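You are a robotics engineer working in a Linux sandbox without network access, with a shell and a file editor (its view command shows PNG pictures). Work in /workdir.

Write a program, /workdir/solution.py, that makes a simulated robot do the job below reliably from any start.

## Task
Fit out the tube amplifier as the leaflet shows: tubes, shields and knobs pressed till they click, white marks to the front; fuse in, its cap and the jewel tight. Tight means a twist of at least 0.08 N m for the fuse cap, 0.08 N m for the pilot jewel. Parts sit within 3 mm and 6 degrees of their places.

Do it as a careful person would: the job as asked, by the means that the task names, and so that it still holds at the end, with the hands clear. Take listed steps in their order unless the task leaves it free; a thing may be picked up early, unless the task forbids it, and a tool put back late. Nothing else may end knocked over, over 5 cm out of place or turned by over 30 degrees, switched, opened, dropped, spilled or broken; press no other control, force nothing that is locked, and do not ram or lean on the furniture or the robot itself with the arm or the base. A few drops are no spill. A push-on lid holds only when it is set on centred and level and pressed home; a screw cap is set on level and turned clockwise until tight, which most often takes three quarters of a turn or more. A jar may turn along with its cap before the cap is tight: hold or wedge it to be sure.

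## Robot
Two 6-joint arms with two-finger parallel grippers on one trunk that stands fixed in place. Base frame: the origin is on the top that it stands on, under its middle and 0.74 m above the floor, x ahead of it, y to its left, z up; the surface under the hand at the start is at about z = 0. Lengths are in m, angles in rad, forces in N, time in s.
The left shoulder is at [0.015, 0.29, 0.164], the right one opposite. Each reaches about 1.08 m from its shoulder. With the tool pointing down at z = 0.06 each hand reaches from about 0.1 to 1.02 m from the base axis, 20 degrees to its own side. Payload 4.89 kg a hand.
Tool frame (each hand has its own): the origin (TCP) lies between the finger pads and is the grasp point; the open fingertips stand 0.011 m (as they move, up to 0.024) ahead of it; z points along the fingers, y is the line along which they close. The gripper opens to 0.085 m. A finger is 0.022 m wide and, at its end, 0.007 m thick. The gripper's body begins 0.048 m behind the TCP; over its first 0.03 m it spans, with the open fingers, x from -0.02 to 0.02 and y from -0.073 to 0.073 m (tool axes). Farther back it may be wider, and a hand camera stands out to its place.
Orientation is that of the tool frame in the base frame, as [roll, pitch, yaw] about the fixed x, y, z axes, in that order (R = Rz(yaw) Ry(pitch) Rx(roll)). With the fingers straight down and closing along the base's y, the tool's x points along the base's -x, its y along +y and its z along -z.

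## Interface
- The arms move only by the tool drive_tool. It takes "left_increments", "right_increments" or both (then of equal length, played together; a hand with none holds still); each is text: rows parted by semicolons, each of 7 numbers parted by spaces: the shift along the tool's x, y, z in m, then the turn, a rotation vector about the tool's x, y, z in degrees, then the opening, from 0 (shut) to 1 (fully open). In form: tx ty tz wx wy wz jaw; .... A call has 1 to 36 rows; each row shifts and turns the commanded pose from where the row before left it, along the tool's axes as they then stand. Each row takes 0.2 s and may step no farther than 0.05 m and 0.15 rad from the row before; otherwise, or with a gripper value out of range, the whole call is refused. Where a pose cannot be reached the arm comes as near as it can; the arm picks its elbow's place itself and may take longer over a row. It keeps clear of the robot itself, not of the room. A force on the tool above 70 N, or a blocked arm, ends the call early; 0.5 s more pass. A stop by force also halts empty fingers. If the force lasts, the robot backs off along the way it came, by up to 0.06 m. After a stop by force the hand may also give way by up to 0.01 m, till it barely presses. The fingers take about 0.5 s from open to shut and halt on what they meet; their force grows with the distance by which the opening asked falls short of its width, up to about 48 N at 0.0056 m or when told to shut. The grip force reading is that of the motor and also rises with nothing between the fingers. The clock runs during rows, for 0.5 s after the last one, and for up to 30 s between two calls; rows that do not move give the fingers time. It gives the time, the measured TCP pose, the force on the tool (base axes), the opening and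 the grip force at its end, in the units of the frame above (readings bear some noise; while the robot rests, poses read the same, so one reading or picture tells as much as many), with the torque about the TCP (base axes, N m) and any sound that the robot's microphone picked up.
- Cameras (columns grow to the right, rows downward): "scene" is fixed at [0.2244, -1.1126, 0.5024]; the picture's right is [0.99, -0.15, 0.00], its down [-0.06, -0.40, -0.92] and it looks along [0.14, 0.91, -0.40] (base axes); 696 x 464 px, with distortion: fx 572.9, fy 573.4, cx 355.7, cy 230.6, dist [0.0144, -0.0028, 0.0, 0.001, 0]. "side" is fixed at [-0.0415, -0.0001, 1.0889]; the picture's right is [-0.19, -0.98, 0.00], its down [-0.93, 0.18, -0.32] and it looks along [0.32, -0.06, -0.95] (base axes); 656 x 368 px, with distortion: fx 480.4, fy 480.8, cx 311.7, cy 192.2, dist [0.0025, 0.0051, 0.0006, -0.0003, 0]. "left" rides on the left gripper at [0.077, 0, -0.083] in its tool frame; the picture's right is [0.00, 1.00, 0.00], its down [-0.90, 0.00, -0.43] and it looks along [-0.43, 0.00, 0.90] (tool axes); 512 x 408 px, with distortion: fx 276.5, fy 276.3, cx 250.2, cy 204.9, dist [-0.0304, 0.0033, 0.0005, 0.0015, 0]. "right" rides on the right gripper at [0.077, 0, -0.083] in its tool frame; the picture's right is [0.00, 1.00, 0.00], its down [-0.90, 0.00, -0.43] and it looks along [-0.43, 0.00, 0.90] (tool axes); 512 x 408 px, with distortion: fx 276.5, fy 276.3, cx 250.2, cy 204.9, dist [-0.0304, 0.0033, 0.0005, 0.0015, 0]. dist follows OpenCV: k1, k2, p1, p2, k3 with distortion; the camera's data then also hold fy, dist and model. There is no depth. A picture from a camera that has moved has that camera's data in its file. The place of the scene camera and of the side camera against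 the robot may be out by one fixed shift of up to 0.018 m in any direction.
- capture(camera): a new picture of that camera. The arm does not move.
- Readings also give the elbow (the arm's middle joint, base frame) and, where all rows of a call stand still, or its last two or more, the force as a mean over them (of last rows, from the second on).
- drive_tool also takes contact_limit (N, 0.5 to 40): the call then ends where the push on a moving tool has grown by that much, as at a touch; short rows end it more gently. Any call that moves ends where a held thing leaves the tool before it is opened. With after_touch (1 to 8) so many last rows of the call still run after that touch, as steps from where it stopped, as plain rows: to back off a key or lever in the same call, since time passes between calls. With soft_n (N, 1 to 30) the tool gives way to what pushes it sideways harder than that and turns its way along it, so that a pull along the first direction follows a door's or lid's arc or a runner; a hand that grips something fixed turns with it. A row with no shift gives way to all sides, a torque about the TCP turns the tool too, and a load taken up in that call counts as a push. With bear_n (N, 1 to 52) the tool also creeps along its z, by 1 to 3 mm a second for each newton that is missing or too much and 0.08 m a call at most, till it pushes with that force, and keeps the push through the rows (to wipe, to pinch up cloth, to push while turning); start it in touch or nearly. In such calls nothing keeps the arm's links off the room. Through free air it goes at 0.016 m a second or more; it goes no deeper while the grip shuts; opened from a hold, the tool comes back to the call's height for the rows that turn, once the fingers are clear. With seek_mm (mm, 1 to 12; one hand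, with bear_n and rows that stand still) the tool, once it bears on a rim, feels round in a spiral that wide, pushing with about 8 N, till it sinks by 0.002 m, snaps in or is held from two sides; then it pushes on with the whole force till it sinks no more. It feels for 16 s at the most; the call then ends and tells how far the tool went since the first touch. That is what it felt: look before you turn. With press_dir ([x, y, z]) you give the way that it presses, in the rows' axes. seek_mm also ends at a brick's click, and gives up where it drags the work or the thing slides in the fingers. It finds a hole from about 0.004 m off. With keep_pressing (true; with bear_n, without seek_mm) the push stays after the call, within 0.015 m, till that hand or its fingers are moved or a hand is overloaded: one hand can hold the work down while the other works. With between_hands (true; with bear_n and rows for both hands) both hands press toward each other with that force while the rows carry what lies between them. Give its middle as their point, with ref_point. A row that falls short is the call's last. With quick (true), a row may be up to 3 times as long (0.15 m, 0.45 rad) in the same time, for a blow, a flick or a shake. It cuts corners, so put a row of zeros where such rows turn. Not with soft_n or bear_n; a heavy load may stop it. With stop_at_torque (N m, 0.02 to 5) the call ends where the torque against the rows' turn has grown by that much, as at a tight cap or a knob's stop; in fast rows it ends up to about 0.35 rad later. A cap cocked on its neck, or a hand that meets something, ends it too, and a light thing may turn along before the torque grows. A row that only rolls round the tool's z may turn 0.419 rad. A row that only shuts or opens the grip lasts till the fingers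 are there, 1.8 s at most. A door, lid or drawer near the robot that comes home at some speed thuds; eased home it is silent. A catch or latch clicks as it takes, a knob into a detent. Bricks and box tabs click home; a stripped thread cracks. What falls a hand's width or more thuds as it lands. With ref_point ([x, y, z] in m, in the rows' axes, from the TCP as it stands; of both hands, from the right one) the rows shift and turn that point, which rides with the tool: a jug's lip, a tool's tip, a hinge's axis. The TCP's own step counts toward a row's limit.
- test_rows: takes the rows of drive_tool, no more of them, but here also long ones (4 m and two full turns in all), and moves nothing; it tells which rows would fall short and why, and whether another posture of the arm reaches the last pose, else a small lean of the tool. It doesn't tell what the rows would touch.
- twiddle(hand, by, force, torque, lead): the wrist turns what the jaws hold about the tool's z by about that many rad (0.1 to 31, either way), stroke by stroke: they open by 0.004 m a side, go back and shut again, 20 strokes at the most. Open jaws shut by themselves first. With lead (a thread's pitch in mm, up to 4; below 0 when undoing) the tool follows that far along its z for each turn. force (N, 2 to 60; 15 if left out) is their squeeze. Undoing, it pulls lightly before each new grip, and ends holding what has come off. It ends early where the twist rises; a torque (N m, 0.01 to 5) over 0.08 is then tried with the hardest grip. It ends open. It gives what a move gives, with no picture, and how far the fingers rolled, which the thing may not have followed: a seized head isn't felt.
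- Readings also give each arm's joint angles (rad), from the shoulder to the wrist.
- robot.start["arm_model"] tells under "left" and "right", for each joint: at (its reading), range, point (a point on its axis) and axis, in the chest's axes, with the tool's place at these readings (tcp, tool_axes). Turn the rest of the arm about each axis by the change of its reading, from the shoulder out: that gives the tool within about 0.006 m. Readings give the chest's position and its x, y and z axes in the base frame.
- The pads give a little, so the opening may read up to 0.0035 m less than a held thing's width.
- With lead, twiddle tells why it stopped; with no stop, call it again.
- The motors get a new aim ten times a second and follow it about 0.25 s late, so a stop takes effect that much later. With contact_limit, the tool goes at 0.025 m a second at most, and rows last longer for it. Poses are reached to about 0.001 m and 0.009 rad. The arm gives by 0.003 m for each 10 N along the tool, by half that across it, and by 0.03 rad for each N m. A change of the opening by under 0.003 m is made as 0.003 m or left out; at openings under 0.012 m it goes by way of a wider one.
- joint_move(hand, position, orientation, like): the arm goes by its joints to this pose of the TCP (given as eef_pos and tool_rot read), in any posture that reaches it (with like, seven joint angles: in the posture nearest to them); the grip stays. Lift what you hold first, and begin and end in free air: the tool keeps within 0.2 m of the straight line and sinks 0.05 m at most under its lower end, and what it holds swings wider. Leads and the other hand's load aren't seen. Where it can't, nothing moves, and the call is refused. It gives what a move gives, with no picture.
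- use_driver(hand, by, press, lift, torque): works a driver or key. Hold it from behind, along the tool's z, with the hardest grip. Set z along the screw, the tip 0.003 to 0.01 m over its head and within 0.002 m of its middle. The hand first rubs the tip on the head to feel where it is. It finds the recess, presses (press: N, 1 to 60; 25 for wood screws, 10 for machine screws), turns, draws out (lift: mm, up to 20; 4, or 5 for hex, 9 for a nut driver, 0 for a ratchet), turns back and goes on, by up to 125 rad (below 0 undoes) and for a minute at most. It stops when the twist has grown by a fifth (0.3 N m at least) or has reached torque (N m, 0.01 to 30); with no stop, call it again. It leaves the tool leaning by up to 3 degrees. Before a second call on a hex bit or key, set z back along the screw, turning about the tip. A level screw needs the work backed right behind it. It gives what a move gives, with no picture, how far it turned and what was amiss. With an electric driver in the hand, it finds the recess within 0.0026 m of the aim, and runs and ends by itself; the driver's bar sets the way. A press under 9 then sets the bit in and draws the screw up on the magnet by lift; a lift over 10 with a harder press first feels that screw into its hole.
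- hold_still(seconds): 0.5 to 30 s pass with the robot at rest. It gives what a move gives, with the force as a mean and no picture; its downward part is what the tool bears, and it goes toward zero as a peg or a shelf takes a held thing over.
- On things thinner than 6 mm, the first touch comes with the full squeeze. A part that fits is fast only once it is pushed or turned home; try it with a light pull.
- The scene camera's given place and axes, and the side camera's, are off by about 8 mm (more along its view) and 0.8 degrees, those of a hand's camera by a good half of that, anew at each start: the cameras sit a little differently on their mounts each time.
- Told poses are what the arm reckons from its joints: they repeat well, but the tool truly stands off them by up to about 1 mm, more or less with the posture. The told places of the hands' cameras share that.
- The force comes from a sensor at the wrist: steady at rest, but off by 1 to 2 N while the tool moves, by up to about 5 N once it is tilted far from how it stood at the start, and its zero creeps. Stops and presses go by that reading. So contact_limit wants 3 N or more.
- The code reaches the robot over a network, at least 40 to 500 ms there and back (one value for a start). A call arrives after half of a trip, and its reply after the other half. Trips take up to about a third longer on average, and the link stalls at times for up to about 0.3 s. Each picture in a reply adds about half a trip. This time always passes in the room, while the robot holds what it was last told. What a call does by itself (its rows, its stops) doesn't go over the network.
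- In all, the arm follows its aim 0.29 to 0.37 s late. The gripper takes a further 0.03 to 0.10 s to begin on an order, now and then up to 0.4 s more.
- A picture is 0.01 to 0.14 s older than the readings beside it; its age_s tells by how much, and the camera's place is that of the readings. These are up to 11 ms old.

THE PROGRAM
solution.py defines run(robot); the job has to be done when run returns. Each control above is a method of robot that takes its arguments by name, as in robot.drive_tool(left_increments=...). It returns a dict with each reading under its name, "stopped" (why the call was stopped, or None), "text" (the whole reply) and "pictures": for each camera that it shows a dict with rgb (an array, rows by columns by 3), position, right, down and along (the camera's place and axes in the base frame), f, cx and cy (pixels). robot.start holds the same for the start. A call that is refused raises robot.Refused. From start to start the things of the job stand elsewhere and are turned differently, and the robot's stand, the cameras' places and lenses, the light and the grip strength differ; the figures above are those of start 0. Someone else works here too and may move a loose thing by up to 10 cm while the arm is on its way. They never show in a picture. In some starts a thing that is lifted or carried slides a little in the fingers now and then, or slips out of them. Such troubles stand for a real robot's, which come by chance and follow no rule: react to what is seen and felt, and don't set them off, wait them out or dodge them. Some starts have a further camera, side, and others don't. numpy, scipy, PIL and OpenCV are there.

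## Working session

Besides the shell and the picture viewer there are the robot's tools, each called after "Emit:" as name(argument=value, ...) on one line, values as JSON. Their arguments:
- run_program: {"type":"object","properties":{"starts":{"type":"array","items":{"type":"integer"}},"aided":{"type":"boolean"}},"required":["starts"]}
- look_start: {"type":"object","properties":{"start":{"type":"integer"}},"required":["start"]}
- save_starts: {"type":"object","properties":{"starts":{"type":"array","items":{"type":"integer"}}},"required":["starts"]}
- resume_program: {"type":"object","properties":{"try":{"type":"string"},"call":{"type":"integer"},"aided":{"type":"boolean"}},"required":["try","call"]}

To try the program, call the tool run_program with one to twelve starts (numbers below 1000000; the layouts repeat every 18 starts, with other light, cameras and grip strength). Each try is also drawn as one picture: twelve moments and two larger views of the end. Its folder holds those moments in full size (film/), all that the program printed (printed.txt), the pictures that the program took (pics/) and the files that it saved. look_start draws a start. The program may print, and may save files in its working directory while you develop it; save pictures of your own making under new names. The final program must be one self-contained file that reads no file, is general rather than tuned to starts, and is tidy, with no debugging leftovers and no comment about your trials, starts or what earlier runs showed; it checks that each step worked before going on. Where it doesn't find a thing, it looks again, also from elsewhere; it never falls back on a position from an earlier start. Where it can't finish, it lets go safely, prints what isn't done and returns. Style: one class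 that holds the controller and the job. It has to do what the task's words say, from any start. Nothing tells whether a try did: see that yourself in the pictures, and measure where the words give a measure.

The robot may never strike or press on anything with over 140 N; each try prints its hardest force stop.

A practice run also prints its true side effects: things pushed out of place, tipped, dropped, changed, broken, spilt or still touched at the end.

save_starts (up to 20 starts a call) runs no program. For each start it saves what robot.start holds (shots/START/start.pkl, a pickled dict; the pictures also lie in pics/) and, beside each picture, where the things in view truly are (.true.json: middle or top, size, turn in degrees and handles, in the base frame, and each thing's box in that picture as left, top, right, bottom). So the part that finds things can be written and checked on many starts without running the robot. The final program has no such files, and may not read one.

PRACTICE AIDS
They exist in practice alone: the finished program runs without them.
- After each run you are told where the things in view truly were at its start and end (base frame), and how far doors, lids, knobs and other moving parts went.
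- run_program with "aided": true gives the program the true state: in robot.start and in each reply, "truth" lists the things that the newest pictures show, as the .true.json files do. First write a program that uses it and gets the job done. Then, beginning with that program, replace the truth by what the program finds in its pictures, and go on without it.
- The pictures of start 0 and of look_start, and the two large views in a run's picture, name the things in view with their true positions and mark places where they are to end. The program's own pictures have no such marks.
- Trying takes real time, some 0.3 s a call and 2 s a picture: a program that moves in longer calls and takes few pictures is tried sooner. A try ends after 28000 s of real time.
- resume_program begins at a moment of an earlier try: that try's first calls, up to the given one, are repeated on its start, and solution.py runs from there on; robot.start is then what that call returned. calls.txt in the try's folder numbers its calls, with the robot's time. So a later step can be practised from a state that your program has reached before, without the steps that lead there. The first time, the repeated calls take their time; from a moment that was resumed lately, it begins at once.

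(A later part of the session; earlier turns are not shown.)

```bash
cd /workdir; cat src/a_head.py src/b_motion.py src/c_space.py
```

```text
"""Fit out a tube amplifier: tubes, shields, fuse, fuse cap, pilot jewel and knobs.

Lengths are in metres, angles in degrees and forces in newtons. A hand's pose is a point, a yaw
and a tilt: at yaw 0 and tilt 0 the fingers point down and the camera is on the robot's side,
and a positive tilt lifts the camera over the fingers. The amplifier's own frame has its origin
under the middle of the chassis, x toward its back and y toward the tube racks.
"""
from functools import lru_cache
from itertools import islice, product, takewhile
from types import SimpleNamespace as Record

import cv2
import numpy as np
from scipy.ndimage import maximum_filter1d, minimum_filter1d
from scipy.optimize import least_squares
from scipy.spatial.transform import Rotation

UP = np.array([0.0, 0.0, 1.0])

# The robot.
SIDES = {"left": 1, "right": -1}
SPAN = 0.085
PAD, GAP = 0.011, 0.0045
GIVE = 0.00043
LENS = np.array([0.077, 0.0, -0.083])
SIGHT = np.array([-0.43, 0.0, 0.903])
PLUMB_TILT = 25.4
UPPER_ARM, FOREARM, ARM_OFFSET, WRIST_LINK, WRIST_BACK = 0.425, 0.392, 0.134, 0.1, 0.242
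JOINT_RIM = 0.05 * np.array([(0, 0, -1)] + [(np.cos(a), np.sin(a), -0.7) for a in np.arange(8) * np.pi / 4])
SWING_RADIUS = 0.34
CRUISE, STANDOFF = 0.095, 0.07

# The amplifier and the board that it stands on.
MAT, DECK = 0.012, 0.066
BLOCKS = [  # x from, x to, y from, y to, top
    (-0.158, 0.162, -0.348, 0.348, MAT),
    (-0.080, 0.111, 0.212, 0.333, 0.028),
    (-0.130, -0.098, 0.217, 0.250, 0.026),
    (-0.095, 0.095, -0.170, 0.170, DECK),
    (0.026, 0.086, 0.104, 0.160, 0.122),
    (0.026, 0.086, -0.160, -0.104, 0.122),
    (0.040, 0.072, 0.098, 0.166, 0.128),
    (0.040, 0.072, -0.166, -0.098, 0.128),
]
PANEL = (-0.0901, -0.0338, 0.1255)  # the dark panel: x from, x to, half its length
DECK_RIM = (0.0946, 0.1693)  # half the width and length of the light deck
OCTALS = [(0.056, y) for y in (0.056, 0.0, -0.056)]
NOVALS = [(-0.002, y) for y in (0.056, 0.0, -0.056)]
SHAFTS = [(-0.060, y) for y in (0.093, 0.031, -0.031, -0.093)]
HOLDER, PILOT = (-0.008, 0.132), (-0.008, -0.132)
POSTS = (  # place, radius, top
    [(place, 0.018, 0.080) for place in OCTALS]
    + [(place, 0.016, 0.085) for place in NOVALS]
    + [(place, 0.004, 0.080) for place in SHAFTS]
    + [(HOLDER, 0.009, 0.091), (PILOT, 0.005, 0.083)]
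)

# The height map of the bench: its corner, its cell and its size in cells.
CORNER, CELL, CELLS = np.array([-0.1, -0.9]), 0.002, (500, 900)
UNSEEN, OWN_ROOM = 0.27, 0.15
EASEL_SLOPE = 1.9

# Where each hand looks for its parts: a point on the board, the distance, the yaw and the tilt.
LOOKOUTS = {
    "left": [((0.0, 0.27), 0.42, 0, 25), ((0.02, 0.27), 0.28, -70, -5), ((0.02, 0.27), 0.28, 40, -5),
             ((0.0, 0.27), 0.28, 0, 25), ((-0.05, 0.30), 0.32, -130, 15), ((0.1, 0.3), 0.4, 0, 50)],
    "right": [((0.05, -0.29), 0.42, 0, 25), ((0.12, -0.22), 0.48, 0, 55), ((0.0, -0.29), 0.3, 120, 15),
              ((0.07, -0.31), 0.3, 60, 10), ((0.0, -0.38), 0.34, 90, 30), ((0.12, -0.38), 0.34, 0, 20),
              ((-0.12, -0.25), 0.36, 150, 20), ((0.2, -0.15), 0.36, 30, 25)],
}

# The parts: radius, length and the width that the fingers meet; the fingertips' height over the
# foot in a straight and in a slanted grip; their places and the foot's height there; their holes
# in the racks. In mm, as heights and radii: their looks as shaded bands from foot to top, the two
# ends of a white mark, and a hole that tells the ends apart. Last, the score that counts as a find.
DARK, LIGHT, RED, GREY, DIM, BENCH, MIRROR = range(7)
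OCTAL_RACK = [(x, 0.305, 0.0145) for x in (-0.05, 0.015, 0.08)]
NOVAL_RACK = [(x, 0.235, MAT) for x in (-0.05, 0.015, 0.08)]
KINDS = {
    "rectifier": Record(
        radius=0.0165, length=0.076, width=0.029, grips=(0.042, 0.042),
        places=OCTALS[:1], home=0.067, rack=OCTAL_RACK,
        bands=[(16, 16, 33, 16, RED), (33, 14, 41, 14, MIRROR), (41, 14, 65, 14, GREY),
               (65, 14, 72, 12.2, GREY), (72, 12.2, 77.6, 6.2, GREY)],
        mark=(18, 16.5, 28, 16.5), hole=None, likeness=0.5),
    "power tube": Record(
        radius=0.0165, length=0.092, width=0.030, grips=(0.058, 0.058),
        places=OCTALS[1:], home=0.067, rack=OCTAL_RACK,
        bands=[(16, 16, 33, 16, DARK), (33, 15, 41, 15, MIRROR), (41, 15, 80, 15, GREY),
               (80, 15, 87.5, 13, GREY), (87.5, 13, 93.5, 6.6, GREY)],
        mark=(18, 16.5, 28, 16.5), hole=None, likeness=0.5),
    "preamp tube": Record(
        radius=0.0105, length=0.056, width=0.021, grips=(0.026, 0.026),
        places=NOVALS, home=0.068, rack=NOVAL_RACK,
        bands=[(14, 10, 49, 10, GREY), (49, 10, 54, 8.7, GREY), (54, 8.7, 58, 4.4, GREY)],
        mark=None, hole=None, likeness=0.5),
    "shield": Record(
        radius=0.015, length=0.055, width=0.030, grips=(0.032, 0.020),
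        places=NOVALS[::-1], home=0.074, rack=[],
        bands=[(0, 15, 54, 15, MIRROR), (54, 15, 56, 4.8, LIGHT), (56, 4.8, 56.1, 0, DIM)],
        mark=None, hole=(55, 4.8), likeness=0.65),
    "fuse": Record(
        radius=0.003, length=0.032, width=0.0065, grips=(0.021, 0.021),
        places=[HOLDER], home=0.074, rack=[(-0.115, 0.235, MAT)],
        bands=[(12, 3.2, 31.9, 3.2, MIRROR), (31.9, 3.2, 32, 0, GREY)],
        mark=None, hole=None, likeness=0.5),
    "fuse cap": Record(
        radius=0.0105, length=0.025, width=0.021, grips=(0.008, 0.003),
        places=[HOLDER], home=0.087, rack=[],
        bands=[(0, 10.5, 25, 10.5, DARK)],
        mark=None, hole=(0, 6.5), likeness=0.5),
    "jewel": Record(
        radius=0.0105, length=0.022, width=0.021, grips=(0.004, 0.0025),
        places=[PILOT], home=0.071, rack=[],
        bands=[(-0.1, 0, 0, 6.8, DIM), (0, 6.8, 0.1, 10.5, LIGHT), (0.1, 10.5, 13, 10.5, MIRROR),
               (13, 8.3, 17.5, 7.3, RED), (17.5, 7.3, 20.5, 4.6, RED), (20.5, 4.6, 22, 0, RED)],
        mark=None, hole=None, likeness=0.6),
    "knob": Record(
        radius=0.014, length=0.019, width=0.021, grips=(0.005, 0.005),
        places=SHAFTS, home=0.0695, rack=[],
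        bands=[(0, 14, 3, 14, DARK), (3, 10.5, 19, 9.8, GREY)],
        mark=(19, 1.5, 19, 9), hole=None, likeness=0.6),
}
SCREWED = ("fuse cap", "jewel")
SNUG, TIGHT, SEATED = 0.06, 0.11, 0.25  # twists, in N m
LYING_SHADES = {MIRROR: GREY, LIGHT: MIRROR, DIM: MIRROR}


def spin(angle):
    """The turn about the vertical."""
    return Rotation.from_euler("z", angle, degrees=True).as_matrix()


def frame(yaw, tilt):
    """The tool's axes, as columns."""
    turn = Rotation.from_euler("ZY", [yaw, tilt], degrees=True).as_matrix()
    return turn * [-1, 1, -1]


def wrap(angle):
    return (angle + 180) % 360 - 180


def bearing(vector):
    return np.degrees(np.arctan2(vector[1], vector[0]))


def level(angle):
    """The level unit vector with this bearing."""
    return spin(angle)[:, 0]


def pose(point, yaw=0.0, tilt=0.0):
    return Record(point=np.array(point, float), yaw=float(yaw), tilt=float(tilt))


def shifted(start, shift, turn=0.0):
    return pose(start.point + shift, start.yaw + turn, start.tilt)


def fingertip(opening):
    """How far the fingertips stand ahead of the TCP."""
    return np.sqrt(0.0575**2 - (opening / 2 - 0.0055) ** 2) - 0.033


def hand_boxes(opening):
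    """The hand as boxes in the tool's frame, each a low and a high corner."""
    half, tip = opening / 2, fingertip(opening)
    widest = np.interp(opening, [0, 0.034, SPAN], [0.063, 0.069, 0.073])
    finger = [
        ((-0.011, half, tip - 0.007), (0.011, half + 0.007, tip)),
        ((-0.011, half, tip - 0.040), (0.011, half + 0.0135, tip - 0.007)),
        ((-0.015, half, -0.060), (0.015, min(half + 0.029, widest), tip - 0.040)),
    ]
    boxes = finger + [((a[0], -b[1], a[2]), (b[0], -a[1], b[2])) for a, b in finger]
    return boxes + [
        ((-0.019, 0.006 - widest, -0.060), (0.019, widest - 0.006, -0.048)),
        ((-0.019, -widest, -0.104), (0.019, widest, -0.060)),
        ((-0.0375, -0.0375, -0.150), (0.0375, 0.0375, -0.100)),
        ((0.030, -0.013, -0.116), (0.099, 0.013, -0.083)),
        ((-0.057, -0.020, -0.124), (-0.035, 0.020, -0.087)),
    ]


@lru_cache(maxsize=64)
def hand_cloud(opening):
    """Points on the hand's surface, in the tool's frame."""
    cloud = []
    for low, high in hand_boxes(opening):
        ticks = [np.linspace(a, b, int(np.ceil((b - a) / 0.005)) + 1) for a, b in zip(low, high)]
        points = np.stack(np.meshgrid(*ticks), -1).reshape(-1, 3)
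        cloud.append(points[((points == low) | (points == high)).any(1)])
    return np.concatenate(cloud)


def sample(image, pixels, outside=0.0):
    """The image's values at these pixels (column, row), of any leading shape."""
    flat = np.asarray(pixels, np.float32).reshape(-1, 2)
    padded = np.zeros((-(-len(flat) // 512) * 512, 2), np.float32)
    padded[: len(flat)] = flat
    values = cv2.remap(image, padded.reshape(-1, 512, 2), None, cv2.INTER_LINEAR,
                       borderValue=(outside,) * 4)
    values = values.reshape((-1,) + image.shape[2:])[: len(flat)]
    return values.reshape(np.shape(pixels)[:-1] + image.shape[2:])


def ramp(value, low, high):
    """0 at low, 1 at high and in a straight line between them."""
    return np.clip((value - low) / (high - low), 0, 1)


def disc(radius):
    """A round kernel of this radius in cells."""
    size = 2 * int(round(radius)) + 1
    return cv2.getStructuringElement(cv2.MORPH_ELLIPSE, (size, size))


class Fitter:
    """The controller of the two arms, and the job."""

    def __init__(self, robot):
        self.robot = robot
        self.readings = dict(robot.start)
        self.sounds = ""
        chest = np.array(robot.start["chest position"])
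        self.bases = {hand: chest + robot.start["arm_model"][hand]["point"][0] for hand in SIDES}
        self.aims = {hand: self.measured(hand) for hand in SIDES}
        self.jaws = {hand: min(self.opening(hand), SPAN) for hand in SIDES}
        self.held = {hand: None for hand in SIDES}
        self.mounts = {hand: np.zeros(6) for hand in SIDES}
        self.palettes = {hand: {} for hand in SIDES}
        self.amp = None
        self.clutter = np.full(CELLS, UNSEEN, np.float32)
        self.clutter[: int((OWN_ROOM - CORNER[0]) / CELL)] = 0.0
        self.parts = []

    # ---- Readings and moves

    def note(self, reply):
        """Keep a reply's readings and sounds."""
        self.readings.update(reply)
        self.sounds += "".join(line for line in reply["text"].splitlines() if "heard" in line)
        return reply

    def measured(self, hand):
        axes = Rotation.from_euler("xyz", self.readings[hand + "_tool_rot"]).as_matrix()
        return np.array(self.readings[hand + "_eef_pos"], float), axes

    def opening(self, hand):
        return self.readings[hand + "_opening"]

    def force(self, hand):
        return np.array(self.readings[hand + "_contact_force"], float)

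    def where(self, hand):
        """The pose that the hand was last told."""
        point, axes = self.aims[hand]
        yaw = bearing(axes[:, 1]) - 90
        return pose(point, yaw, np.degrees(np.arctan2(-axes[:, 2] @ level(yaw), -axes[2, 2])))

    def rows(self, hand, poses, step=0.04, turn=8.0):
        """The rows through these poses, each with the aim that it leaves."""
        point, axes = self.aims[hand]
        rows = []
        for goal in poses:
            shift = goal.point - point
            twist = Rotation.from_matrix(axes.T @ frame(goal.yaw, goal.tilt)).as_rotvec()
            need = max(np.linalg.norm(shift) / step, np.degrees(np.linalg.norm(twist)) / turn)
            count = max(int(np.ceil(need - 1e-6)), 0 if rows else 1)
            for _ in range(count):
                row = [*axes.T @ shift / count, *np.degrees(twist) / count]
                point = point + shift / count
                axes = axes @ Rotation.from_rotvec(twist / count).as_matrix()
                rows.append((row, (point, axes)))
        return rows

    def script(self, hand, rows):
        jaw = min(self.jaws[hand] / SPAN, 1.0)
        text = "; ".join(" ".join(f"{value:.6f}" for value in (*row, jaw)) for row, _ in rows)
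        return {hand + "_increments": text}

    def play(self, hand, rows, **options):
        """Run rows; return why they were stopped, if they were."""
        for first in range(0, len(rows), 36):
            batch = rows[first : first + 36]
            reply = self.note(self.robot.drive_tool(**self.script(hand, batch), **options))
            self.aims[hand] = batch[-1][1]
            point, axes = self.measured(hand)
            lag = Rotation.from_matrix(axes.T @ self.aims[hand][1]).magnitude()
            astray = np.linalg.norm(point - self.aims[hand][0]) > 0.003 or lag > 0.03
            if reply["stopped"] or astray:
                self.aims[hand] = point, axes
            if "bear_n" in options and not reply["stopped"]:
                self.aims[hand] = point - GIVE * self.force(hand)[2] * UP, axes
            if reply["stopped"]:
                return reply["stopped"]
        return None

    def pause(self, hand, count=2, jaw=None, **options):
        """Stand still, perhaps while the fingers move or the tool bears on something."""
        if jaw is not None:
            self.jaws[hand] = jaw
        return self.play(hand, [([0.0] * 6, self.aims[hand])] * count, **options)

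    def move(self, hand, poses, step=0.04):
        """Go through free air, and make sure that the hand gets there."""
        for _ in range(3):
            rows = self.rows(hand, poses, step)
            stopped = self.play(hand, rows + [([0.0] * 6, rows[-1][1])])
            if stopped:
                raise RuntimeError(f"a move was stopped: {stopped}")
            miss = np.linalg.norm(self.measured(hand)[0] - poses[-1].point)
            if miss < 0.003:
                return
            poses = poses[-1:]
        raise RuntimeError("a pose is out of reach")

    def rise(self, hand, height, step=0.04):
        self.move(hand, [shifted(self.where(hand), height * UP)], step)

    def posture(self, hand, goal):
        """The arm's pan and wrist roll at a pose, and its underside; None if it is beyond it."""
        axes = frame(goal.yaw, goal.tilt)
        wrist = goal.point - WRIST_BACK * axes[:, 2]
        out = wrist - self.bases[hand]
        radius = np.hypot(*out[:2])
        if radius < ARM_OFFSET + 0.05:
            return None
        pan = bearing(out) + SIDES[hand] * np.degrees(np.arcsin(ARM_OFFSET / radius))
        ahead, aside = spin(pan).T[:2]
        link = np.cross(aside, axes[:, 2])
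        link /= np.linalg.norm(link)
        span = out + WRIST_LINK * link + SIDES[hand] * ARM_OFFSET * aside
        stretch = np.linalg.norm(span)
        roll = np.degrees(np.arctan2(-np.cross(link, axes[:, 0]) @ axes[:, 2], link @ axes[:, 0]))
        if not 0.14 < stretch < UPPER_ARM + FOREARM - 0.015 or abs(roll) > 168:
            return None
        bend = np.arccos((FOREARM**2 + stretch**2 - UPPER_ARM**2) / (2 * FOREARM * stretch))
        slope = np.arctan2(span[2], span @ ahead) - bend
        forearm = span - np.outer([0, 0.08, 0.16], np.cos(slope) * ahead + np.sin(slope) * UP)
        inner = out + WRIST_LINK * link
        joints = self.bases[hand] + np.vstack([out, inner, (inner + span) / 2, forearm])
        return Record(pan=pan, roll=roll, underside=(joints[:, None] + JOINT_RIM).reshape(-1, 3))

    def route(self, hand, goal, jaw):
        """Poses up, out from the arm's base, round it, in and down to the goal; or None."""
        base = self.bases[hand]
        ends = []
        for end in (self.where(hand), goal):
            posture = self.posture(hand, end)
            if posture is None and end is goal:
                return None
            out = end.point - base
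            heading = bearing(out)
            near = heading if posture is None else posture.pan + posture.roll
            yaw = near + wrap(end.yaw - near)
            ends.append(np.array([np.hypot(*out[:2]), heading, end.point[2], yaw, end.tilt]))
        stages = ends
        if np.abs(ends[1] - ends[0])[[1, 3, 4]].max() > 30:
            wide = [np.r_[max(end[0], SWING_RADIUS), end[1:]] for end in ends]
            stages = [ends[0], *wide, ends[1]]
        states = [stages[0]]
        for start, end in zip(stages, stages[1:]):
            count = int(np.ceil(np.linalg.norm((end - start) / [0.036, 4.5, 0.036, 8, 8])))
            states += list(np.linspace(start, end, count + 1)[1:])
        poses = [pose((base + radius * level(heading)) * [1, 1, 0] + z * UP, yaw, tilt)
                 for radius, heading, z, yaw, tilt in states]
        if any(self.posture(hand, step) is None for step in poses[len(poses) // 2 :]):
            return None
        cloud = self.outline(hand, jaw)[::3]
        ground = np.maximum(self.obstacles(0.014) + 0.02, CRUISE)
        heights = maximum_filter1d(
            [step.point[2] + max(-self.headroom(hand, step, cloud, ground), 0) for step in poses], 7)
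        climb = np.maximum.accumulate
        heights = np.minimum(climb(heights), climb(heights[::-1])[::-1])
        for step, height in zip(poses, heights):
            step.point[2] = height
        return poses + [goal]

    def in_reach(self, hand, poses, then=()):
        """Whether the robot finds a route in reach, and these poses after it."""
        if poses is None:
            return False
        aims = [aim for _, aim in self.rows(hand, [*poses, *then], step=0.03)]
        middle = aims[10:-16]
        aims = aims[:10] + middle[:: len(middle) // 10 + 1] + aims[10:][-16:]
        rows = []
        for (point, axes), aim in zip([self.aims[hand]] + aims, aims):
            turn = Rotation.from_matrix(axes.T @ aim[1]).as_rotvec(degrees=True)
            rows.append(([*axes.T @ (aim[0] - point), *turn], aim))
        try:
            verdict = self.robot.test_rows(**self.script(hand, rows))["text"]
        except self.robot.Refused:
            return False
        return "every row is in reach" in verdict

    def travel(self, hand, goal, jaw=None):
        """Go to a pose over everything on the bench; return False if there is no way to it."""
        jaw = self.jaws[hand] if jaw is None else jaw
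        poses = self.route(hand, goal, jaw)
        if not self.in_reach(hand, poses):
            return False
        if jaw != self.jaws[hand]:
            self.move(hand, poses[:1])
            self.jaws[hand] = jaw
        self.move(hand, poses)
        return True

    def go(self, hand, goal, jaw=None):
        if not self.travel(hand, goal, jaw):
            raise RuntimeError("there is no way to a pose")

    def feel(self, hand, goal):
        """Go on gently toward a pose; return whether something was touched on the way."""
        rows = self.rows(hand, [goal], step=0.003)
        return self.play(hand, rows + [([0.0] * 6, rows[-1][1])], contact_limit=4) is not None

    def park(self, hand):
        """Take a hand out of the other's way."""
        spot = np.array([0.45, 0.62 * SIDES[hand], 0.40])
        if np.linalg.norm(self.where(hand).point - spot) < 0.02:
            return
        if not self.travel(hand, pose(spot)):
            here = self.where(hand)
            self.move(hand, [pose([*here.point[:2], spot[2]], here.yaw, here.tilt), pose(spot)])

    def use(self, hand):
        """Make room for this hand."""
        for other in SIDES:
            if other != hand:
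                self.park(other)

    # ---- Free space

    def on_amp(self, points, amp=None):
        """Points of the amplifier's frame in the base frame."""
        x, y, yaw = self.amp if amp is None else amp
        return np.asarray(points) @ spin(yaw).T + [x, y, 0.0]

    @staticmethod
    def height_at(ground, points):
        cells = np.clip(np.rint((points[..., :2] - CORNER) / CELL), 0, np.array(CELLS) - 1)
        return ground[cells[..., 0].astype(int), cells[..., 1].astype(int)]

    @staticmethod
    def raise_patch(ground, corners, top):
        """Raise the map to this height within the hull of these points."""
        cells = np.rint((corners[:, 1::-1] - CORNER[::-1]) / CELL * 16).astype(np.int32)
        patch = np.zeros(CELLS, np.uint8)
        cv2.fillConvexPoly(patch, cv2.convexHull(cells), 1, shift=4)
        ground[(patch > 0) & (ground < top)] = top

    @staticmethod
    def shell(foot, axis, radius, length):
        """Points round the two ends of a cylinder."""
        across = np.linalg.svd(np.reshape(axis, (1, 3)))[2][1:]
        angles = np.linspace(0, 2 * np.pi, 24, endpoint=False)
        ring = radius * np.c_[np.cos(angles), np.sin(angles)] @ across
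        return np.concatenate([foot + ring, foot + length * np.asarray(axis) + ring])

    def body(self, part):
        return self.shell(part.foot, part.axis, part.kind.radius, part.kind.length)

    def fixtures(self):
        """The height map of the bare amplifier and its board."""
        ground = np.zeros(CELLS, np.float32)
        if self.amp is not None:
            for x0, x1, y0, y1, top in BLOCKS:
                self.raise_patch(ground, self.on_amp(list(product((x0, x1), (y0, y1), [0]))), top)
            for place, radius, top in POSTS:
                self.raise_patch(ground, self.shell(self.on_amp([*place, 0]), UP, radius, 0), top)
        return ground

    def ground(self, without=None):
        """The height map of the amplifier, its board and the parts."""
        ground = self.fixtures()
        aloft = [hold.part for hold in self.held.values() if hold is not None]
        for part in self.parts:
            if all(part is not other for other in aloft + [without]):
                body = self.body(part)
                self.raise_patch(ground, body, body[:, 2].max())
        return ground

    def surroundings(self):
        """The clutter map, in which the leaflet's easel behind the board leans back."""
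        if self.amp is None:
            return self.clutter
        x = CORNER[0] + CELL * np.arange(CELLS[0], dtype=np.float32)[:, None]
        tall = (self.clutter > 0.08) & (x > self.amp[0] + 0.1)
        foot = minimum_filter1d(np.where(tall, x, np.inf).min(0), int(0.08 / CELL))
        lean = 0.016 + EASEL_SLOPE * np.maximum(x - foot, 0)
        return np.where(x >= foot, np.minimum(self.clutter, lean), self.clutter).astype(np.float32)

    def obstacles(self, margin, without=None):
        """The height map of everything on the bench, widened by a margin."""
        return cv2.dilate(np.maximum(self.ground(without), self.surroundings()), disc(margin / CELL))

    def outline(self, hand, jaw):
        """Points on the hand and on what it holds, in the tool's frame."""
        hold = self.held[hand]
        if hold is None:
            return hand_cloud(jaw)
        kind = hold.part.kind
        body = self.shell(hold.foot, hold.axis, kind.radius, kind.length)
        return np.concatenate([hand_cloud(hold.width), body])

    def headroom(self, hand, goal, cloud, ground):
        """How far the hand and the arm at this pose, and so on their way down, stay over a map."""
        points = cloud @ frame(goal.yaw, goal.tilt).T + goal.point
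        posture = self.posture(hand, goal)
        if posture is not None:
            points = np.concatenate([points, posture.underside])
        return (points[:, 2] - self.height_at(ground, points)).min()
```

```bash
cd /workdir; cat src/d_amp.py src/e_parts.py
```

```text
    # ---- Cameras and the amplifier

    def look(self, hand):
        """Take a picture with a hand's camera."""
        picture = self.note(self.robot.capture(camera=hand))["pictures"][hand]
        return self.view_of(hand, picture)

    def view_of(self, hand, picture):
        axes = np.array([picture["right"], picture["down"], picture["along"]], float).T
        view = Record(
            hand=hand,
            rgb=cv2.GaussianBlur(np.asarray(picture["rgb"], np.float32), (0, 0), 0.6),
            place=np.array(picture["position"], float),
            axes=Rotation.from_matrix(axes).as_matrix(),
            focus=np.array([picture["f"], picture.get("fy", picture["f"])]),
            middle=np.array([picture["cx"], picture["cy"]]),
            dist=picture.get("dist", [0.0] * 5),
        )
        view.grey = view.rgb.mean(2)
        view.open = self.unhidden(view, None)
        view.clear = self.unhidden(view, self.held[hand])
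        view.shades = None
        return view

    def eye(self, view, mount=None):
        """The camera's place and axes, with the error of its mount taken out."""
        mount = self.mounts[view.hand] if mount is None else mount
        turn = Rotation.from_rotvec(mount[3:]).as_matrix()
        return view.place + view.axes @ mount[:3], view.axes @ turn

    def project(self, view, points, mount=None):
        place, axes = self.eye(view, mount)
        local = (np.asarray(points) - place) @ axes
        depth = np.maximum(local[..., 2], 0.005)
        x, y = local[..., 0] / depth, local[..., 1] / depth
        k1, k2, p1, p2 = view.dist[:4]
        square = np.minimum(x * x + y * y, 3.0)
        gain = 1 + k1 * square + k2 * square**2
        bent = [x * gain + 2 * p1 * x * y + p2 * (square + 2 * x * x),
                y * gain + 2 * p2 * x * y + p1 * (square + 2 * y * y)]
        return np.stack(bent, -1) * view.focus + view.middle

    def unhidden(self, view, hold):
        """The share of each pixel that the hand and what it holds leave free."""
        point, axes = self.measured(view.hand)
        shapes = [np.array(list(product(*zip(low, high))))
                  for low, high in hand_boxes(self.opening(view.hand))[:8]]
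        if hold is not None:
            kind = hold.part.kind
            shapes.append(self.shell(hold.foot, hold.axis, kind.radius, kind.length))
        hidden = np.zeros(view.grey.shape, np.uint8)
        for shape in shapes:
            shape[:, 2] = np.maximum(shape[:, 2], -0.085)
            pixels = np.clip(self.project(view, shape @ axes.T + point), -2000, 2000)
            cv2.fillConvexPoly(hidden, cv2.convexHull(pixels.astype(np.int32)), 1)
        calibrated = self.mounts[view.hand].any()
        return 1 - cv2.dilate(hidden, disc(4 if calibrated else 18)).astype(np.float32)

    def view_from(self, hand, target, distance, yaw, tilt):
        """A picture of the target from this far away, or None if the hand cannot get there."""
        goal = pose(target - frame(yaw, tilt) @ (LENS + distance * SIGHT), yaw, tilt)
        jaw = SPAN if self.held[hand] is None else 0.0
        if self.headroom(hand, goal, self.outline(hand, jaw), self.obstacles(0.01)) < 0.015:
            return None
        return self.look(hand) if self.travel(hand, goal, jaw) else None

    def unobstructed(self, eye, points, ground):
        """Which points can be seen from a place, past all that stands on the bench."""
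        rays = eye - points
        probes = points + np.linspace(0.004, 0.11, 28)[:, None, None] * rays / rays[:, 2:]
        return (probes[..., 2] > self.height_at(ground, probes)).all(0)

    def in_sight(self, view, points, ground):
        """Which points a picture shows, past the hand as well."""
        past_hand = sample(view.clear, self.project(view, points)) > 0.99
        return past_hand & self.unobstructed(self.eye(view)[0], points, ground)

    def spot_amp(self, view):
        """A rough place and turn of the amplifier in one picture, and how well it matches."""
        pitch, reach, half = 0.004, 120, 55
        ticks = np.arange(-reach, reach + 1) * pitch
        middle = self.eye(view)[0]
        grid = np.stack([*np.meshgrid(ticks + middle[0], ticks + middle[1], indexing="ij"),
                         np.full((len(ticks),) * 2, DECK)], -1)
        pixels = self.project(view, grid)
        seen = sample(view.open, pixels)
        grey = sample(view.grey, pixels)
        grey = np.where(seen > 0.99, grey, np.median(grey[seen > 0.99])).astype(np.float32)
        x, y = np.meshgrid(*[np.arange(-half, half + 1) * pitch] * 2, indexing="ij")
        pattern = np.where((abs(x) < 0.095) & (abs(y) < 0.17), 1.0, -0.5)
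        pattern[(x > PANEL[0]) & (x < PANEL[1]) & (abs(y) < PANEL[2])] = -1.0
        pattern[(x > 0.02) & (x < 0.095) & (abs(y) > 0.1) & (abs(y) < 0.17)] = -1.0
        pattern[(abs(x) > 0.12) | (abs(y) > 0.2)] = 0.0
        best = (-1.0, None)
        for yaw in range(-45, 46, 3):
            turn = cv2.getRotationMatrix2D((half, half), yaw, 1.0)
            turned = cv2.warpAffine(pattern.astype(np.float32), turn, pattern.shape)
            scores = cv2.matchTemplate(grey, turned, cv2.TM_CCOEFF_NORMED)
            row, column = np.unravel_index(scores.argmax(), scores.shape)
            if scores[row, column] > best[0]:
                best = scores[row, column], np.array([*grid[row + half, column + half, :2], yaw])
        return best

    @staticmethod
    def deck_edges():
        """Points on the deck's dark-to-light edges, and the way to the light side at each."""
        (x0, x1, y1), (x, y) = PANEL, DECK_RIM
        lines = [((x0, -y1), (x0, y1), (-1, 0)), ((x1, -y1), (x1, y1), (1, 0)),
                 ((x0, -y1), (x1, -y1), (0, -1)), ((x0, y1), (x1, y1), (0, 1)),
                 ((-x, -y), (-x, y), (1, 0)), ((x, -0.095), (x, 0.095), (-1, 0)),
                 ((-x, -y), (0.02, -y), (0, 1)), ((-x, y), (0.02, y), (0, -1))]
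        points, ways = [], []
        for start, end, way in lines:
            length = np.linalg.norm(np.subtract(end, start))
            for along in np.arange(0.009, length - 0.008, 0.004) / length:
                points.append([*np.add(start, along * np.subtract(end, start)), DECK])
                ways.append([*way, 0.0])
        return np.array(points), np.array(ways)

    def match_edges(self, view, ground, slack, window):
        """The deck's edges in a picture: points of the model, their pixels and the edges' normals."""
        points, ways = self.deck_edges()
        seen = self.in_sight(view, self.on_amp(points), ground)
        points, ways = points[seen], ways[seen]
        if len(points) < 30:
            return points[:0], np.zeros((0, 2)), np.zeros((0, 2))
        pixels = self.project(view, self.on_amp(points))
        along = self.project(view, self.on_amp(points + 0.001 * np.cross(ways, UP))) - pixels
        normals = along[:, ::-1] * [1, -1] / np.linalg.norm(along, axis=1, keepdims=True)
        light = self.project(view, self.on_amp(points + 0.001 * ways)) - pixels
        normals *= np.sign((normals * light).sum(1, keepdims=True))

        def contrast(at, gap):
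            bright = sample(view.grey, at + gap * normals)
            dark = sample(view.grey, at - gap * normals)
            return (bright - dark) / (bright + dark + 10), bright - dark

        shifts = np.array(list(product(range(-slack, slack + 1), repeat=2)))
        fits = np.clip(contrast(pixels + shifts[:, None], 1.5)[0], -0.3, 0.3).mean(1)
        pixels = pixels + shifts[fits.argmax()]
        offsets = np.arange(-window, window + 0.1, 0.25)
        steep = contrast(pixels + offsets[:, None, None] * normals, 1.0)[1]
        peak = np.clip(steep.argmax(0), 2, len(offsets) - 3)
        before, top, after = (steep[peak + k, np.arange(len(peak))] for k in (-2, 0, 2))
        fine = 0.25 * (after - before) / np.maximum(2 * top - before - after, 1e-3)
        pixels = pixels + (offsets[peak] + np.clip(fine, -0.5, 0.5))[:, None] * normals
        good = (contrast(pixels, 2.0)[0] > 0.12) & (peak == steep.argmax(0))
        return points[good], pixels[good], normals[good]

    def fit_amp(self, views, slack, with_mount=False):
        """Fit the amplifier's place, and perhaps the camera's mount, to the deck's edges."""
        hand = views[0].hand
        before = self.amp, self.mounts[hand]
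        scale = np.array([0.001, 0.001, 0.3] + [0.001] * 3 + [0.004] * 3)
        for reach, window in ((slack, 5), (2, 3), (0, 2)):
            ground = cv2.dilate(self.ground(), disc(1))
            matches = [self.match_edges(view, ground, reach, window) for view in views]
            start = np.r_[self.amp, self.mounts[hand]]

            def unpack(change):
                state = start + scale * np.r_[change, np.zeros(9 - len(change))]
                return state[:3], state[3:]

            def misses(change):
                amp, mount = unpack(change)
                gaps = [((self.project(view, self.on_amp(points, amp), mount) - pixels) * normals).sum(1)
                        for view, (points, pixels, normals) in zip(views, matches)]
                return np.concatenate(gaps + [0.1 * change])

            fit = least_squares(misses, np.zeros(9 if with_mount else 3), loss="soft_l1", f_scale=0.4)
            self.amp, self.mounts[hand] = unpack(fit.x)
        close = np.abs(fit.fun[: -len(fit.x)]) < 1.0
        sideways = np.isin(np.abs(np.concatenate([match[0] for match in matches])[:, 1]), (PANEL[2], DECK_RIM[1]))
        fewest = min((close & sideways).sum() / 8, (close & ~sideways).sum() / 30)
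        if fewest < len(views) or close.mean() < 0.7:
            self.amp, self.mounts[hand] = before
            return False
        return True

    def find_amp(self, hand):
        """Look down on the bench from one place after another until the amplifier is found."""
        for x, y in ((0.34, 0.0), (0.34, 0.2), (0.34, -0.2), (0.5, 0.0), (0.34, 0.4), (0.34, -0.4)):
            view = self.view_from(hand, np.array([x, y, 0.0]), 0.54, 0, PLUMB_TILT)
            if view is not None:
                score, self.amp = self.spot_amp(view)
                if score > 0.45 and self.fit_amp([view], 6):
                    self.chart(view)
                    return
                self.amp = None
        raise RuntimeError("the amplifier was not found")

    def track_amp(self, hand, view):
        """Follow the amplifier in a picture, or from farther away if it has been moved."""
        if not self.fit_amp([view], 4):
            view = self.view_from(hand, self.on_amp([-0.015, 0, DECK]), 0.38, self.amp[2], 20)
            if view is None or not self.fit_amp([view], 20):
                self.find_amp(hand)
        for part in self.parts:
            if part.place is not None:
                part.foot = self.on_amp([*part.place, part.kind.home])

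    def calibrate(self, hand):
        """Find the error of a camera's mount from pictures of the deck taken from all round."""
        views = []
        for yaw, tilt, distance in ((75, 10, 0.24), (0, 25, 0.30), (-75, 10, 0.24), (0, -5, 0.21),
                                    (40, 25, 0.22), (-40, 0, 0.22)):
            view = self.view_from(hand, self.on_amp([-0.015, 0, DECK]), distance, self.amp[2] + yaw, tilt)
            if view is not None:
                views.append(view)
                if len(views) >= 4 and self.fit_amp(views, 20, with_mount=True):
                    return
        raise RuntimeError(f"the {hand} camera could not be calibrated")

    # ---- The loose parts

    def palette(self, view):
        """The colours of the mat, the table and the deck as this camera sees them."""
        x, y = np.meshgrid(np.arange(-0.24, 0.24, 0.008), np.arange(-0.46, 0.46, 0.008))
        ground = cv2.dilate(self.ground(), disc(2))
        palette = self.palettes[view.hand]
        for name, height, share in (("mat", MAT, 50), ("table", 0.0, 50), ("deck", DECK, 70)):
            points = self.on_amp(np.stack([x, y, np.full_like(x, height)], -1).reshape(-1, 3))
            points = points[abs(self.height_at(ground, points) - height) < 0.001]
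            points = points[self.in_sight(view, points, ground)]
            if len(points) > 250 or (len(points) and name not in palette):
                palette[name] = np.percentile(sample(view.rgb, self.project(view, points)), share, axis=0)
        return palette

    def shades(self, view):
        """How well each pixel agrees with each shade and, last, with the bare bench: -1 to 1."""
        if view.shades is None:
            palette = self.palette(view)
            white = palette["deck"] * [0.92, 1.0, 1.18]

            def tint(rgb):
                logs = np.log(rgb / white + 0.04)
                return logs - logs.mean(-1, keepdims=True)

            tints = tint(view.rgb)
            bench = np.zeros_like(view.grey)
            for name, dimmest in (("mat", 0.2), ("table", 0.25)):
                own = tint(palette[name])
                strength = tints @ own / (own @ own)
                likeness = ramp(strength, 0.3, 0.6)
                bench = np.maximum(bench, likeness * ramp(view.grey / palette[name].mean(), dimmest, dimmest + 0.15))
            view.vivid = strength > 1.65
            red = ramp(tints[..., 0] - tints[..., 1], 0.55, 0.85)
            red = cv2.morphologyEx(red.astype(np.float32), cv2.MORPH_CLOSE, disc(2))
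            bench = bench * (1 - red)
            grey = (1 - bench) * (1 - red)
            glow = view.grey / white.mean()
            view.bench = bench.astype(np.float32)
            shares = [grey * ramp(glow, 0.65, 0.45), grey * ramp(glow, 0.25, 0.45), red, grey,
                      ramp(glow, 0.55, 0.35), bench - red, 0.5 - red]
            known = view.open * self.unblocked(view)
            view.known = known
            view.shades = [((2 * share - 1) * known).astype(np.float32) for share in shares]
        return view.shades

    def unblocked(self, view):
        """1 for the pixels that the amplifier does not fill."""
        mask = np.ones(view.grey.shape, np.uint8)
        for x0, x1, y0, y1, top in BLOCKS:
            if top >= DECK:
                corners = self.on_amp(list(product((x0, x1), (y0, y1), (MAT, top))))
                pixels = np.clip(self.project(view, corners), -3000, 3000).astype(np.int32)
                cv2.fillConvexPoly(mask, cv2.convexHull(pixels), 0)
        return cv2.erode(mask, disc(1))

    def sketch(self, view, part):
        """How a part would look: the corner of a patch, and in it each shade's and a border's share."""
        rings = self.shell(np.zeros(3), part.axis, 1.0, 0)[:24]
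        eye = (self.eye(view)[0] - part.foot) @ part.axis * 1000
        lying = abs(part.axis[2]) < 0.5
        layers = []
        for low, inner, high, outer, shade in sorted(part.kind.bands, key=lambda band: -abs(band[0] + band[2] - 2 * eye)):
            points = np.concatenate([low * part.axis + inner * rings, high * part.axis + outer * rings])
            shade = LYING_SHADES.get(shade, shade) if lying else shade
            layers.append((self.project(view, part.foot + points / 1000), shade))
        pixels = np.concatenate([layer[0] for layer in layers])
        corner = np.floor(pixels.min(0)) - 5
        size = np.ceil(pixels.max(0) - corner).astype(int) + 6
        if size.max() > 300:
            return None
        labels = np.full(size[::-1] * 3, 255, np.uint8)
        for outline, shade in layers:
            fine = np.rint(((outline - corner) * 3 + 1) * 16).astype(np.int32)
            cv2.fillConvexPoly(labels, cv2.convexHull(fine), shade, shift=4)
        labels[(labels == 255) & (cv2.erode(labels, disc(12)) < 255)] = BENCH
        shares = {shade: cv2.resize(np.float32(labels == shade), tuple(size), interpolation=cv2.INTER_AREA)
                  for shade in range(MIRROR + 1) if (labels == shade).any()}
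        if RED in shares:
            shares[RED] *= 3
        inside = sum(share.sum() for shade, share in shares.items() if shade < BENCH)
        return corner, {shade: share * (0.4 / share.sum() if shade == BENCH else 0.6 / inside)
                        for shade, share in shares.items()}

    def match(self, views, part, reach):
        """The part shifted, by up to this much, to where it fits the pictures best; with a score."""
        ticks = np.linspace(-reach, reach, 21)
        shifts = np.stack([*np.meshgrid(ticks, ticks), np.zeros((21, 21))], -1)
        middle = part.foot + part.axis * part.kind.length * 0.6
        total, weight = np.zeros((21, 21)), 0.0
        for view in views:
            drawn = self.sketch(view, part)
            if drawn is None:
                continue
            corner, shares = drawn
            moves = self.project(view, middle + shifts) - self.project(view, middle)
            margin = int(np.abs(moves).max()) + 2
            rows, columns = shares[BENCH].shape
            window = np.float32([[1, 0, margin - corner[0]], [0, 1, margin - corner[1]]])
            size = (columns + 2 * margin, rows + 2 * margin)
            shades = self.shades(view)
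            known = cv2.warpAffine(view.known, window, size)[margin:-margin, margin:-margin]
            seen = sum((known * share).sum() for shade, share in shares.items() if shade != MIRROR)
            if seen > 0.5:
                scores = sum(cv2.matchTemplate(cv2.warpAffine(shades[shade], window, size), share, cv2.TM_CCORR)
                             for shade, share in shares.items())
                total += sample(scores, moves + margin)
                weight += seen
        best = np.unravel_index(total.argmax(), total.shape)
        found = Record(**vars(part))
        found.foot = part.foot + shifts[best]
        found.score = total[best] / max(weight, 0.9, 0.5 * len(views))
        return found

    @staticmethod
    def resting(name, middle, axis, floor):
        """A part that rests on this floor with its middle over this point."""
        kind = KINDS[name]
        lift = kind.radius if abs(axis[2]) < 0.5 else kind.length / 2
        foot = np.array([*middle[:2], floor + lift]) - axis * kind.length / 2
        return Record(name=name, kind=kind, foot=foot, axis=axis, mark=None, score=0.0,
                      place=None, racked=False, sure=False, done=False, tried=[], first_x=middle[0])

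    @staticmethod
    def middle(part):
        return part.foot + part.axis * part.kind.length / 2

    def refine(self, views, part, reach):
        """Fit a part's place, and its heading if it lies, more and more finely."""
        part = self.match(views, part, reach)
        for turn, reach in ((8, 0.004), (4, 0.002), (2, 0.002)):
            tries = [part]
            if abs(part.axis[2]) < 0.5:
                for sign in (-1, 1):
                    tries.append(Record(**vars(part)))
                    tries[-1].axis = spin(sign * turn) @ part.axis
                    tries[-1].foot = self.middle(part) - tries[-1].axis * part.kind.length / 2
            part = max((self.match(views, guess, reach) for guess in tries), key=lambda fit: fit.score)
        return part

    def seeds(self, view):
        """Rays through the blobs of a picture that are as thick as a part."""
        self.shades(view)
        blobs = np.uint8((view.bench < 0.5) & (view.known > 0.5))
        blobs = cv2.morphologyEx(blobs, cv2.MORPH_CLOSE, disc(1))
        place, axes = self.eye(view)
        pixel = place[2] / view.focus[0]
        depth = cv2.GaussianBlur(cv2.distanceTransform(blobs, cv2.DIST_L2, 5), (0, 0), 1.0) * pixel
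        peaks = (depth == cv2.dilate(depth, disc(0.012 / pixel))) & (depth > 0.005) & (depth < 0.022)
        centres = cv2.connectedComponentsWithStats(cv2.dilate(np.uint8(peaks), disc(2)))[3][1:]
        return np.c_[(centres - view.middle) / view.focus, np.ones(len(centres))] @ axes.T

    def guesses(self, eye, ray, names, floors):
        """Each way in which a part of these kinds might rest where a ray meets the bench."""

        def meet(height):
            return eye + ray * (height - eye[2]) / ray[2]

        floor = float(self.height_at(floors, meet(0.022)))
        x, y = (meet(0.022) - self.on_amp([0, 0, 0])) @ spin(self.amp[2])[:, :2]
        if floor > MAT + 0.001 or ray[2] > -0.3 or abs(x) > 0.36 or abs(y) > 0.53:
            return []
        guesses = []
        for name in names:
            kind = KINDS[name]
            axes = [UP, -UP] if name == "jewel" else [UP]
            if name != "knob":
                axes += [level(angle) for angle in range(0, 180 if kind.hole else 360, 20)]
            for axis in axes:
                height = kind.length * (1.0 if name == "shield" else 0.6)
                height = kind.radius if abs(axis[2]) < 0.5 else height
                guesses.append(self.resting(name, meet(floor + height), axis, floor))
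        return guesses

    def best_fits(self, views, first, guesses):
        """The best of these guesses, sifted in the first picture and fitted to them all."""
        fits = [self.match([first], guess, 0.008 + guess.kind.length / 6) for guess in guesses]
        fits = [fit for fit in sorted(fits, key=lambda fit: -fit.score)[:8] if fit.score > 0.35]
        fits = sorted((self.match(views, fit, 0.008) for fit in fits), key=lambda fit: -fit.score)
        return [self.refine(views, fit, 0.004) for fit in fits[:3]]

    def detect(self, views, names):
        """What the pictures show on the bench that may be parts of these kinds."""
        floors = self.fixtures()
        tried, found = [], []
        for view in views:
            for ray in self.seeds(view):
                guesses = self.guesses(self.eye(view)[0], ray, names, floors)
                spots = [self.middle(guess) for guess in guesses[:1]]
                if spots and all(np.linalg.norm(spots[0] - spot) > 0.012 for spot in tried):
                    tried += spots
                    found += self.best_fits(views, view, guesses)
        return found

    def detect_racked(self, views, names):
        """What the pictures show in the racks that may be parts of these kinds."""
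        found = []
        for name in names:
            for hole in KINDS[name].rack:
                part = self.refine(views, self.resting(name, self.on_amp(hole), UP, hole[2]), 0.003)
                part.racked, part.score = True, part.score + 0.2
                found.append(part)
        return found

    def centred(self, view, foot):
        """An octal tube's foot, moved sideways to midway between the outlines of its base."""
        across = np.cross(UP, self.eye(view)[0] - foot)
        across /= np.linalg.norm(across)
        radii = np.arange(0.0125, 0.0205, 0.0001)
        heights = np.linspace(0.026, 0.032, 6)[:, None, None] * UP
        edges = []
        for way in (across, -across):
            pixels = self.project(view, foot + heights + radii[:, None] * way)
            green = sample(view.rgb, pixels).mean(0)[:, 1]
            steps = green[10:] - green[:-10]
            weights = np.maximum(steps - 0.7 * steps.max(), 0) + 1e-9
            edges.append(np.average(radii[5:-5], weights=weights))
        return foot + across * (edges[0] - edges[1]) / 2

    def read_mark(self, view, part):
        """The bearing of an upright part's white mark and how well it stands out in a picture."""
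        low, inner, high, outer = np.array(part.kind.mark) / 1000
        foot = self.centred(view, part.foot) if inner == outer else part.foot
        angles = np.radians(np.arange(360.0))
        out = np.c_[np.cos(angles), np.sin(angles), np.zeros(360)]
        along = np.linspace(0, 1, 8)[:, None, None]
        line = foot + (low + along * (high - low)) * UP + (inner + along * (outer - inner)) * out
        across = np.arange(-16, 17) * 0.0002
        pixels = self.project(view, line + across[:, None, None, None] * np.cross(UP, out))
        white = sample(view.rgb.min(2), pixels).mean(1)
        core = (white[8:-14] + white[11:-11] + white[14:-8]) / 3
        flanks = np.maximum(white[1:-21], white[21:-1])
        rays = self.eye(view)[0] - line[4]
        facing = (rays * out).sum(1) / np.linalg.norm(rays, axis=1)
        seen = (sample(view.open, pixels[16]).min(0) > 0.99) & (facing > (0.25 if inner == outer else -1))
        strength = seen * (core - flanks) / (core + flanks + 20) * (1 - 0.1 * (across[11:-11, None] / 0.001) ** 2)
        best = np.unravel_index(strength.argmax(), strength.shape)
        offsets = wrap(np.arange(360.0) - best[1])
        weights = np.maximum(strength - 0.85 * strength[best], 0).sum(0) * (abs(offsets) < 20)
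        return best[1] + offsets @ weights / max(weights.sum(), 1e-9), strength[best]

    def read_end(self, view, part):
        """How much the end that faces the camera speaks for a part's axis, and not its reverse."""
        toward = np.sign((self.eye(view)[0] - self.middle(part)) @ part.axis)
        centre = self.middle(part) + toward * part.axis * part.kind.length / 2
        ring = self.shell(np.zeros(3), part.axis, 1.0, 0)[:24]
        height, radius = np.array(part.kind.hole) / 1000
        inner, outer = (self.project(view, centre + (radius + gap) * ring) for gap in (-0.0014, 0.0014))
        shifts = np.array(list(product(np.arange(-7, 7.1, 0.5), repeat=2)))[:, None]
        inside, outside = (np.log(sample(view.rgb, pixels + shifts) + 8) for pixels in (inner, outer))
        steps = outside - inside
        mean = steps.mean(1, keepdims=True)
        steps = (steps * mean).sum(2) / np.maximum(np.linalg.norm(mean, axis=2), 1e-6)
        hole = np.percentile(steps, 15, axis=1).max()
        if height == 0:
            return toward * (0.15 - hole)
        self.shades(view)
        mirrored = sample(view.bench, self.project(view, centre + 0.010 * ring)).mean()
        return toward * (hole + mirrored - 0.6)
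```

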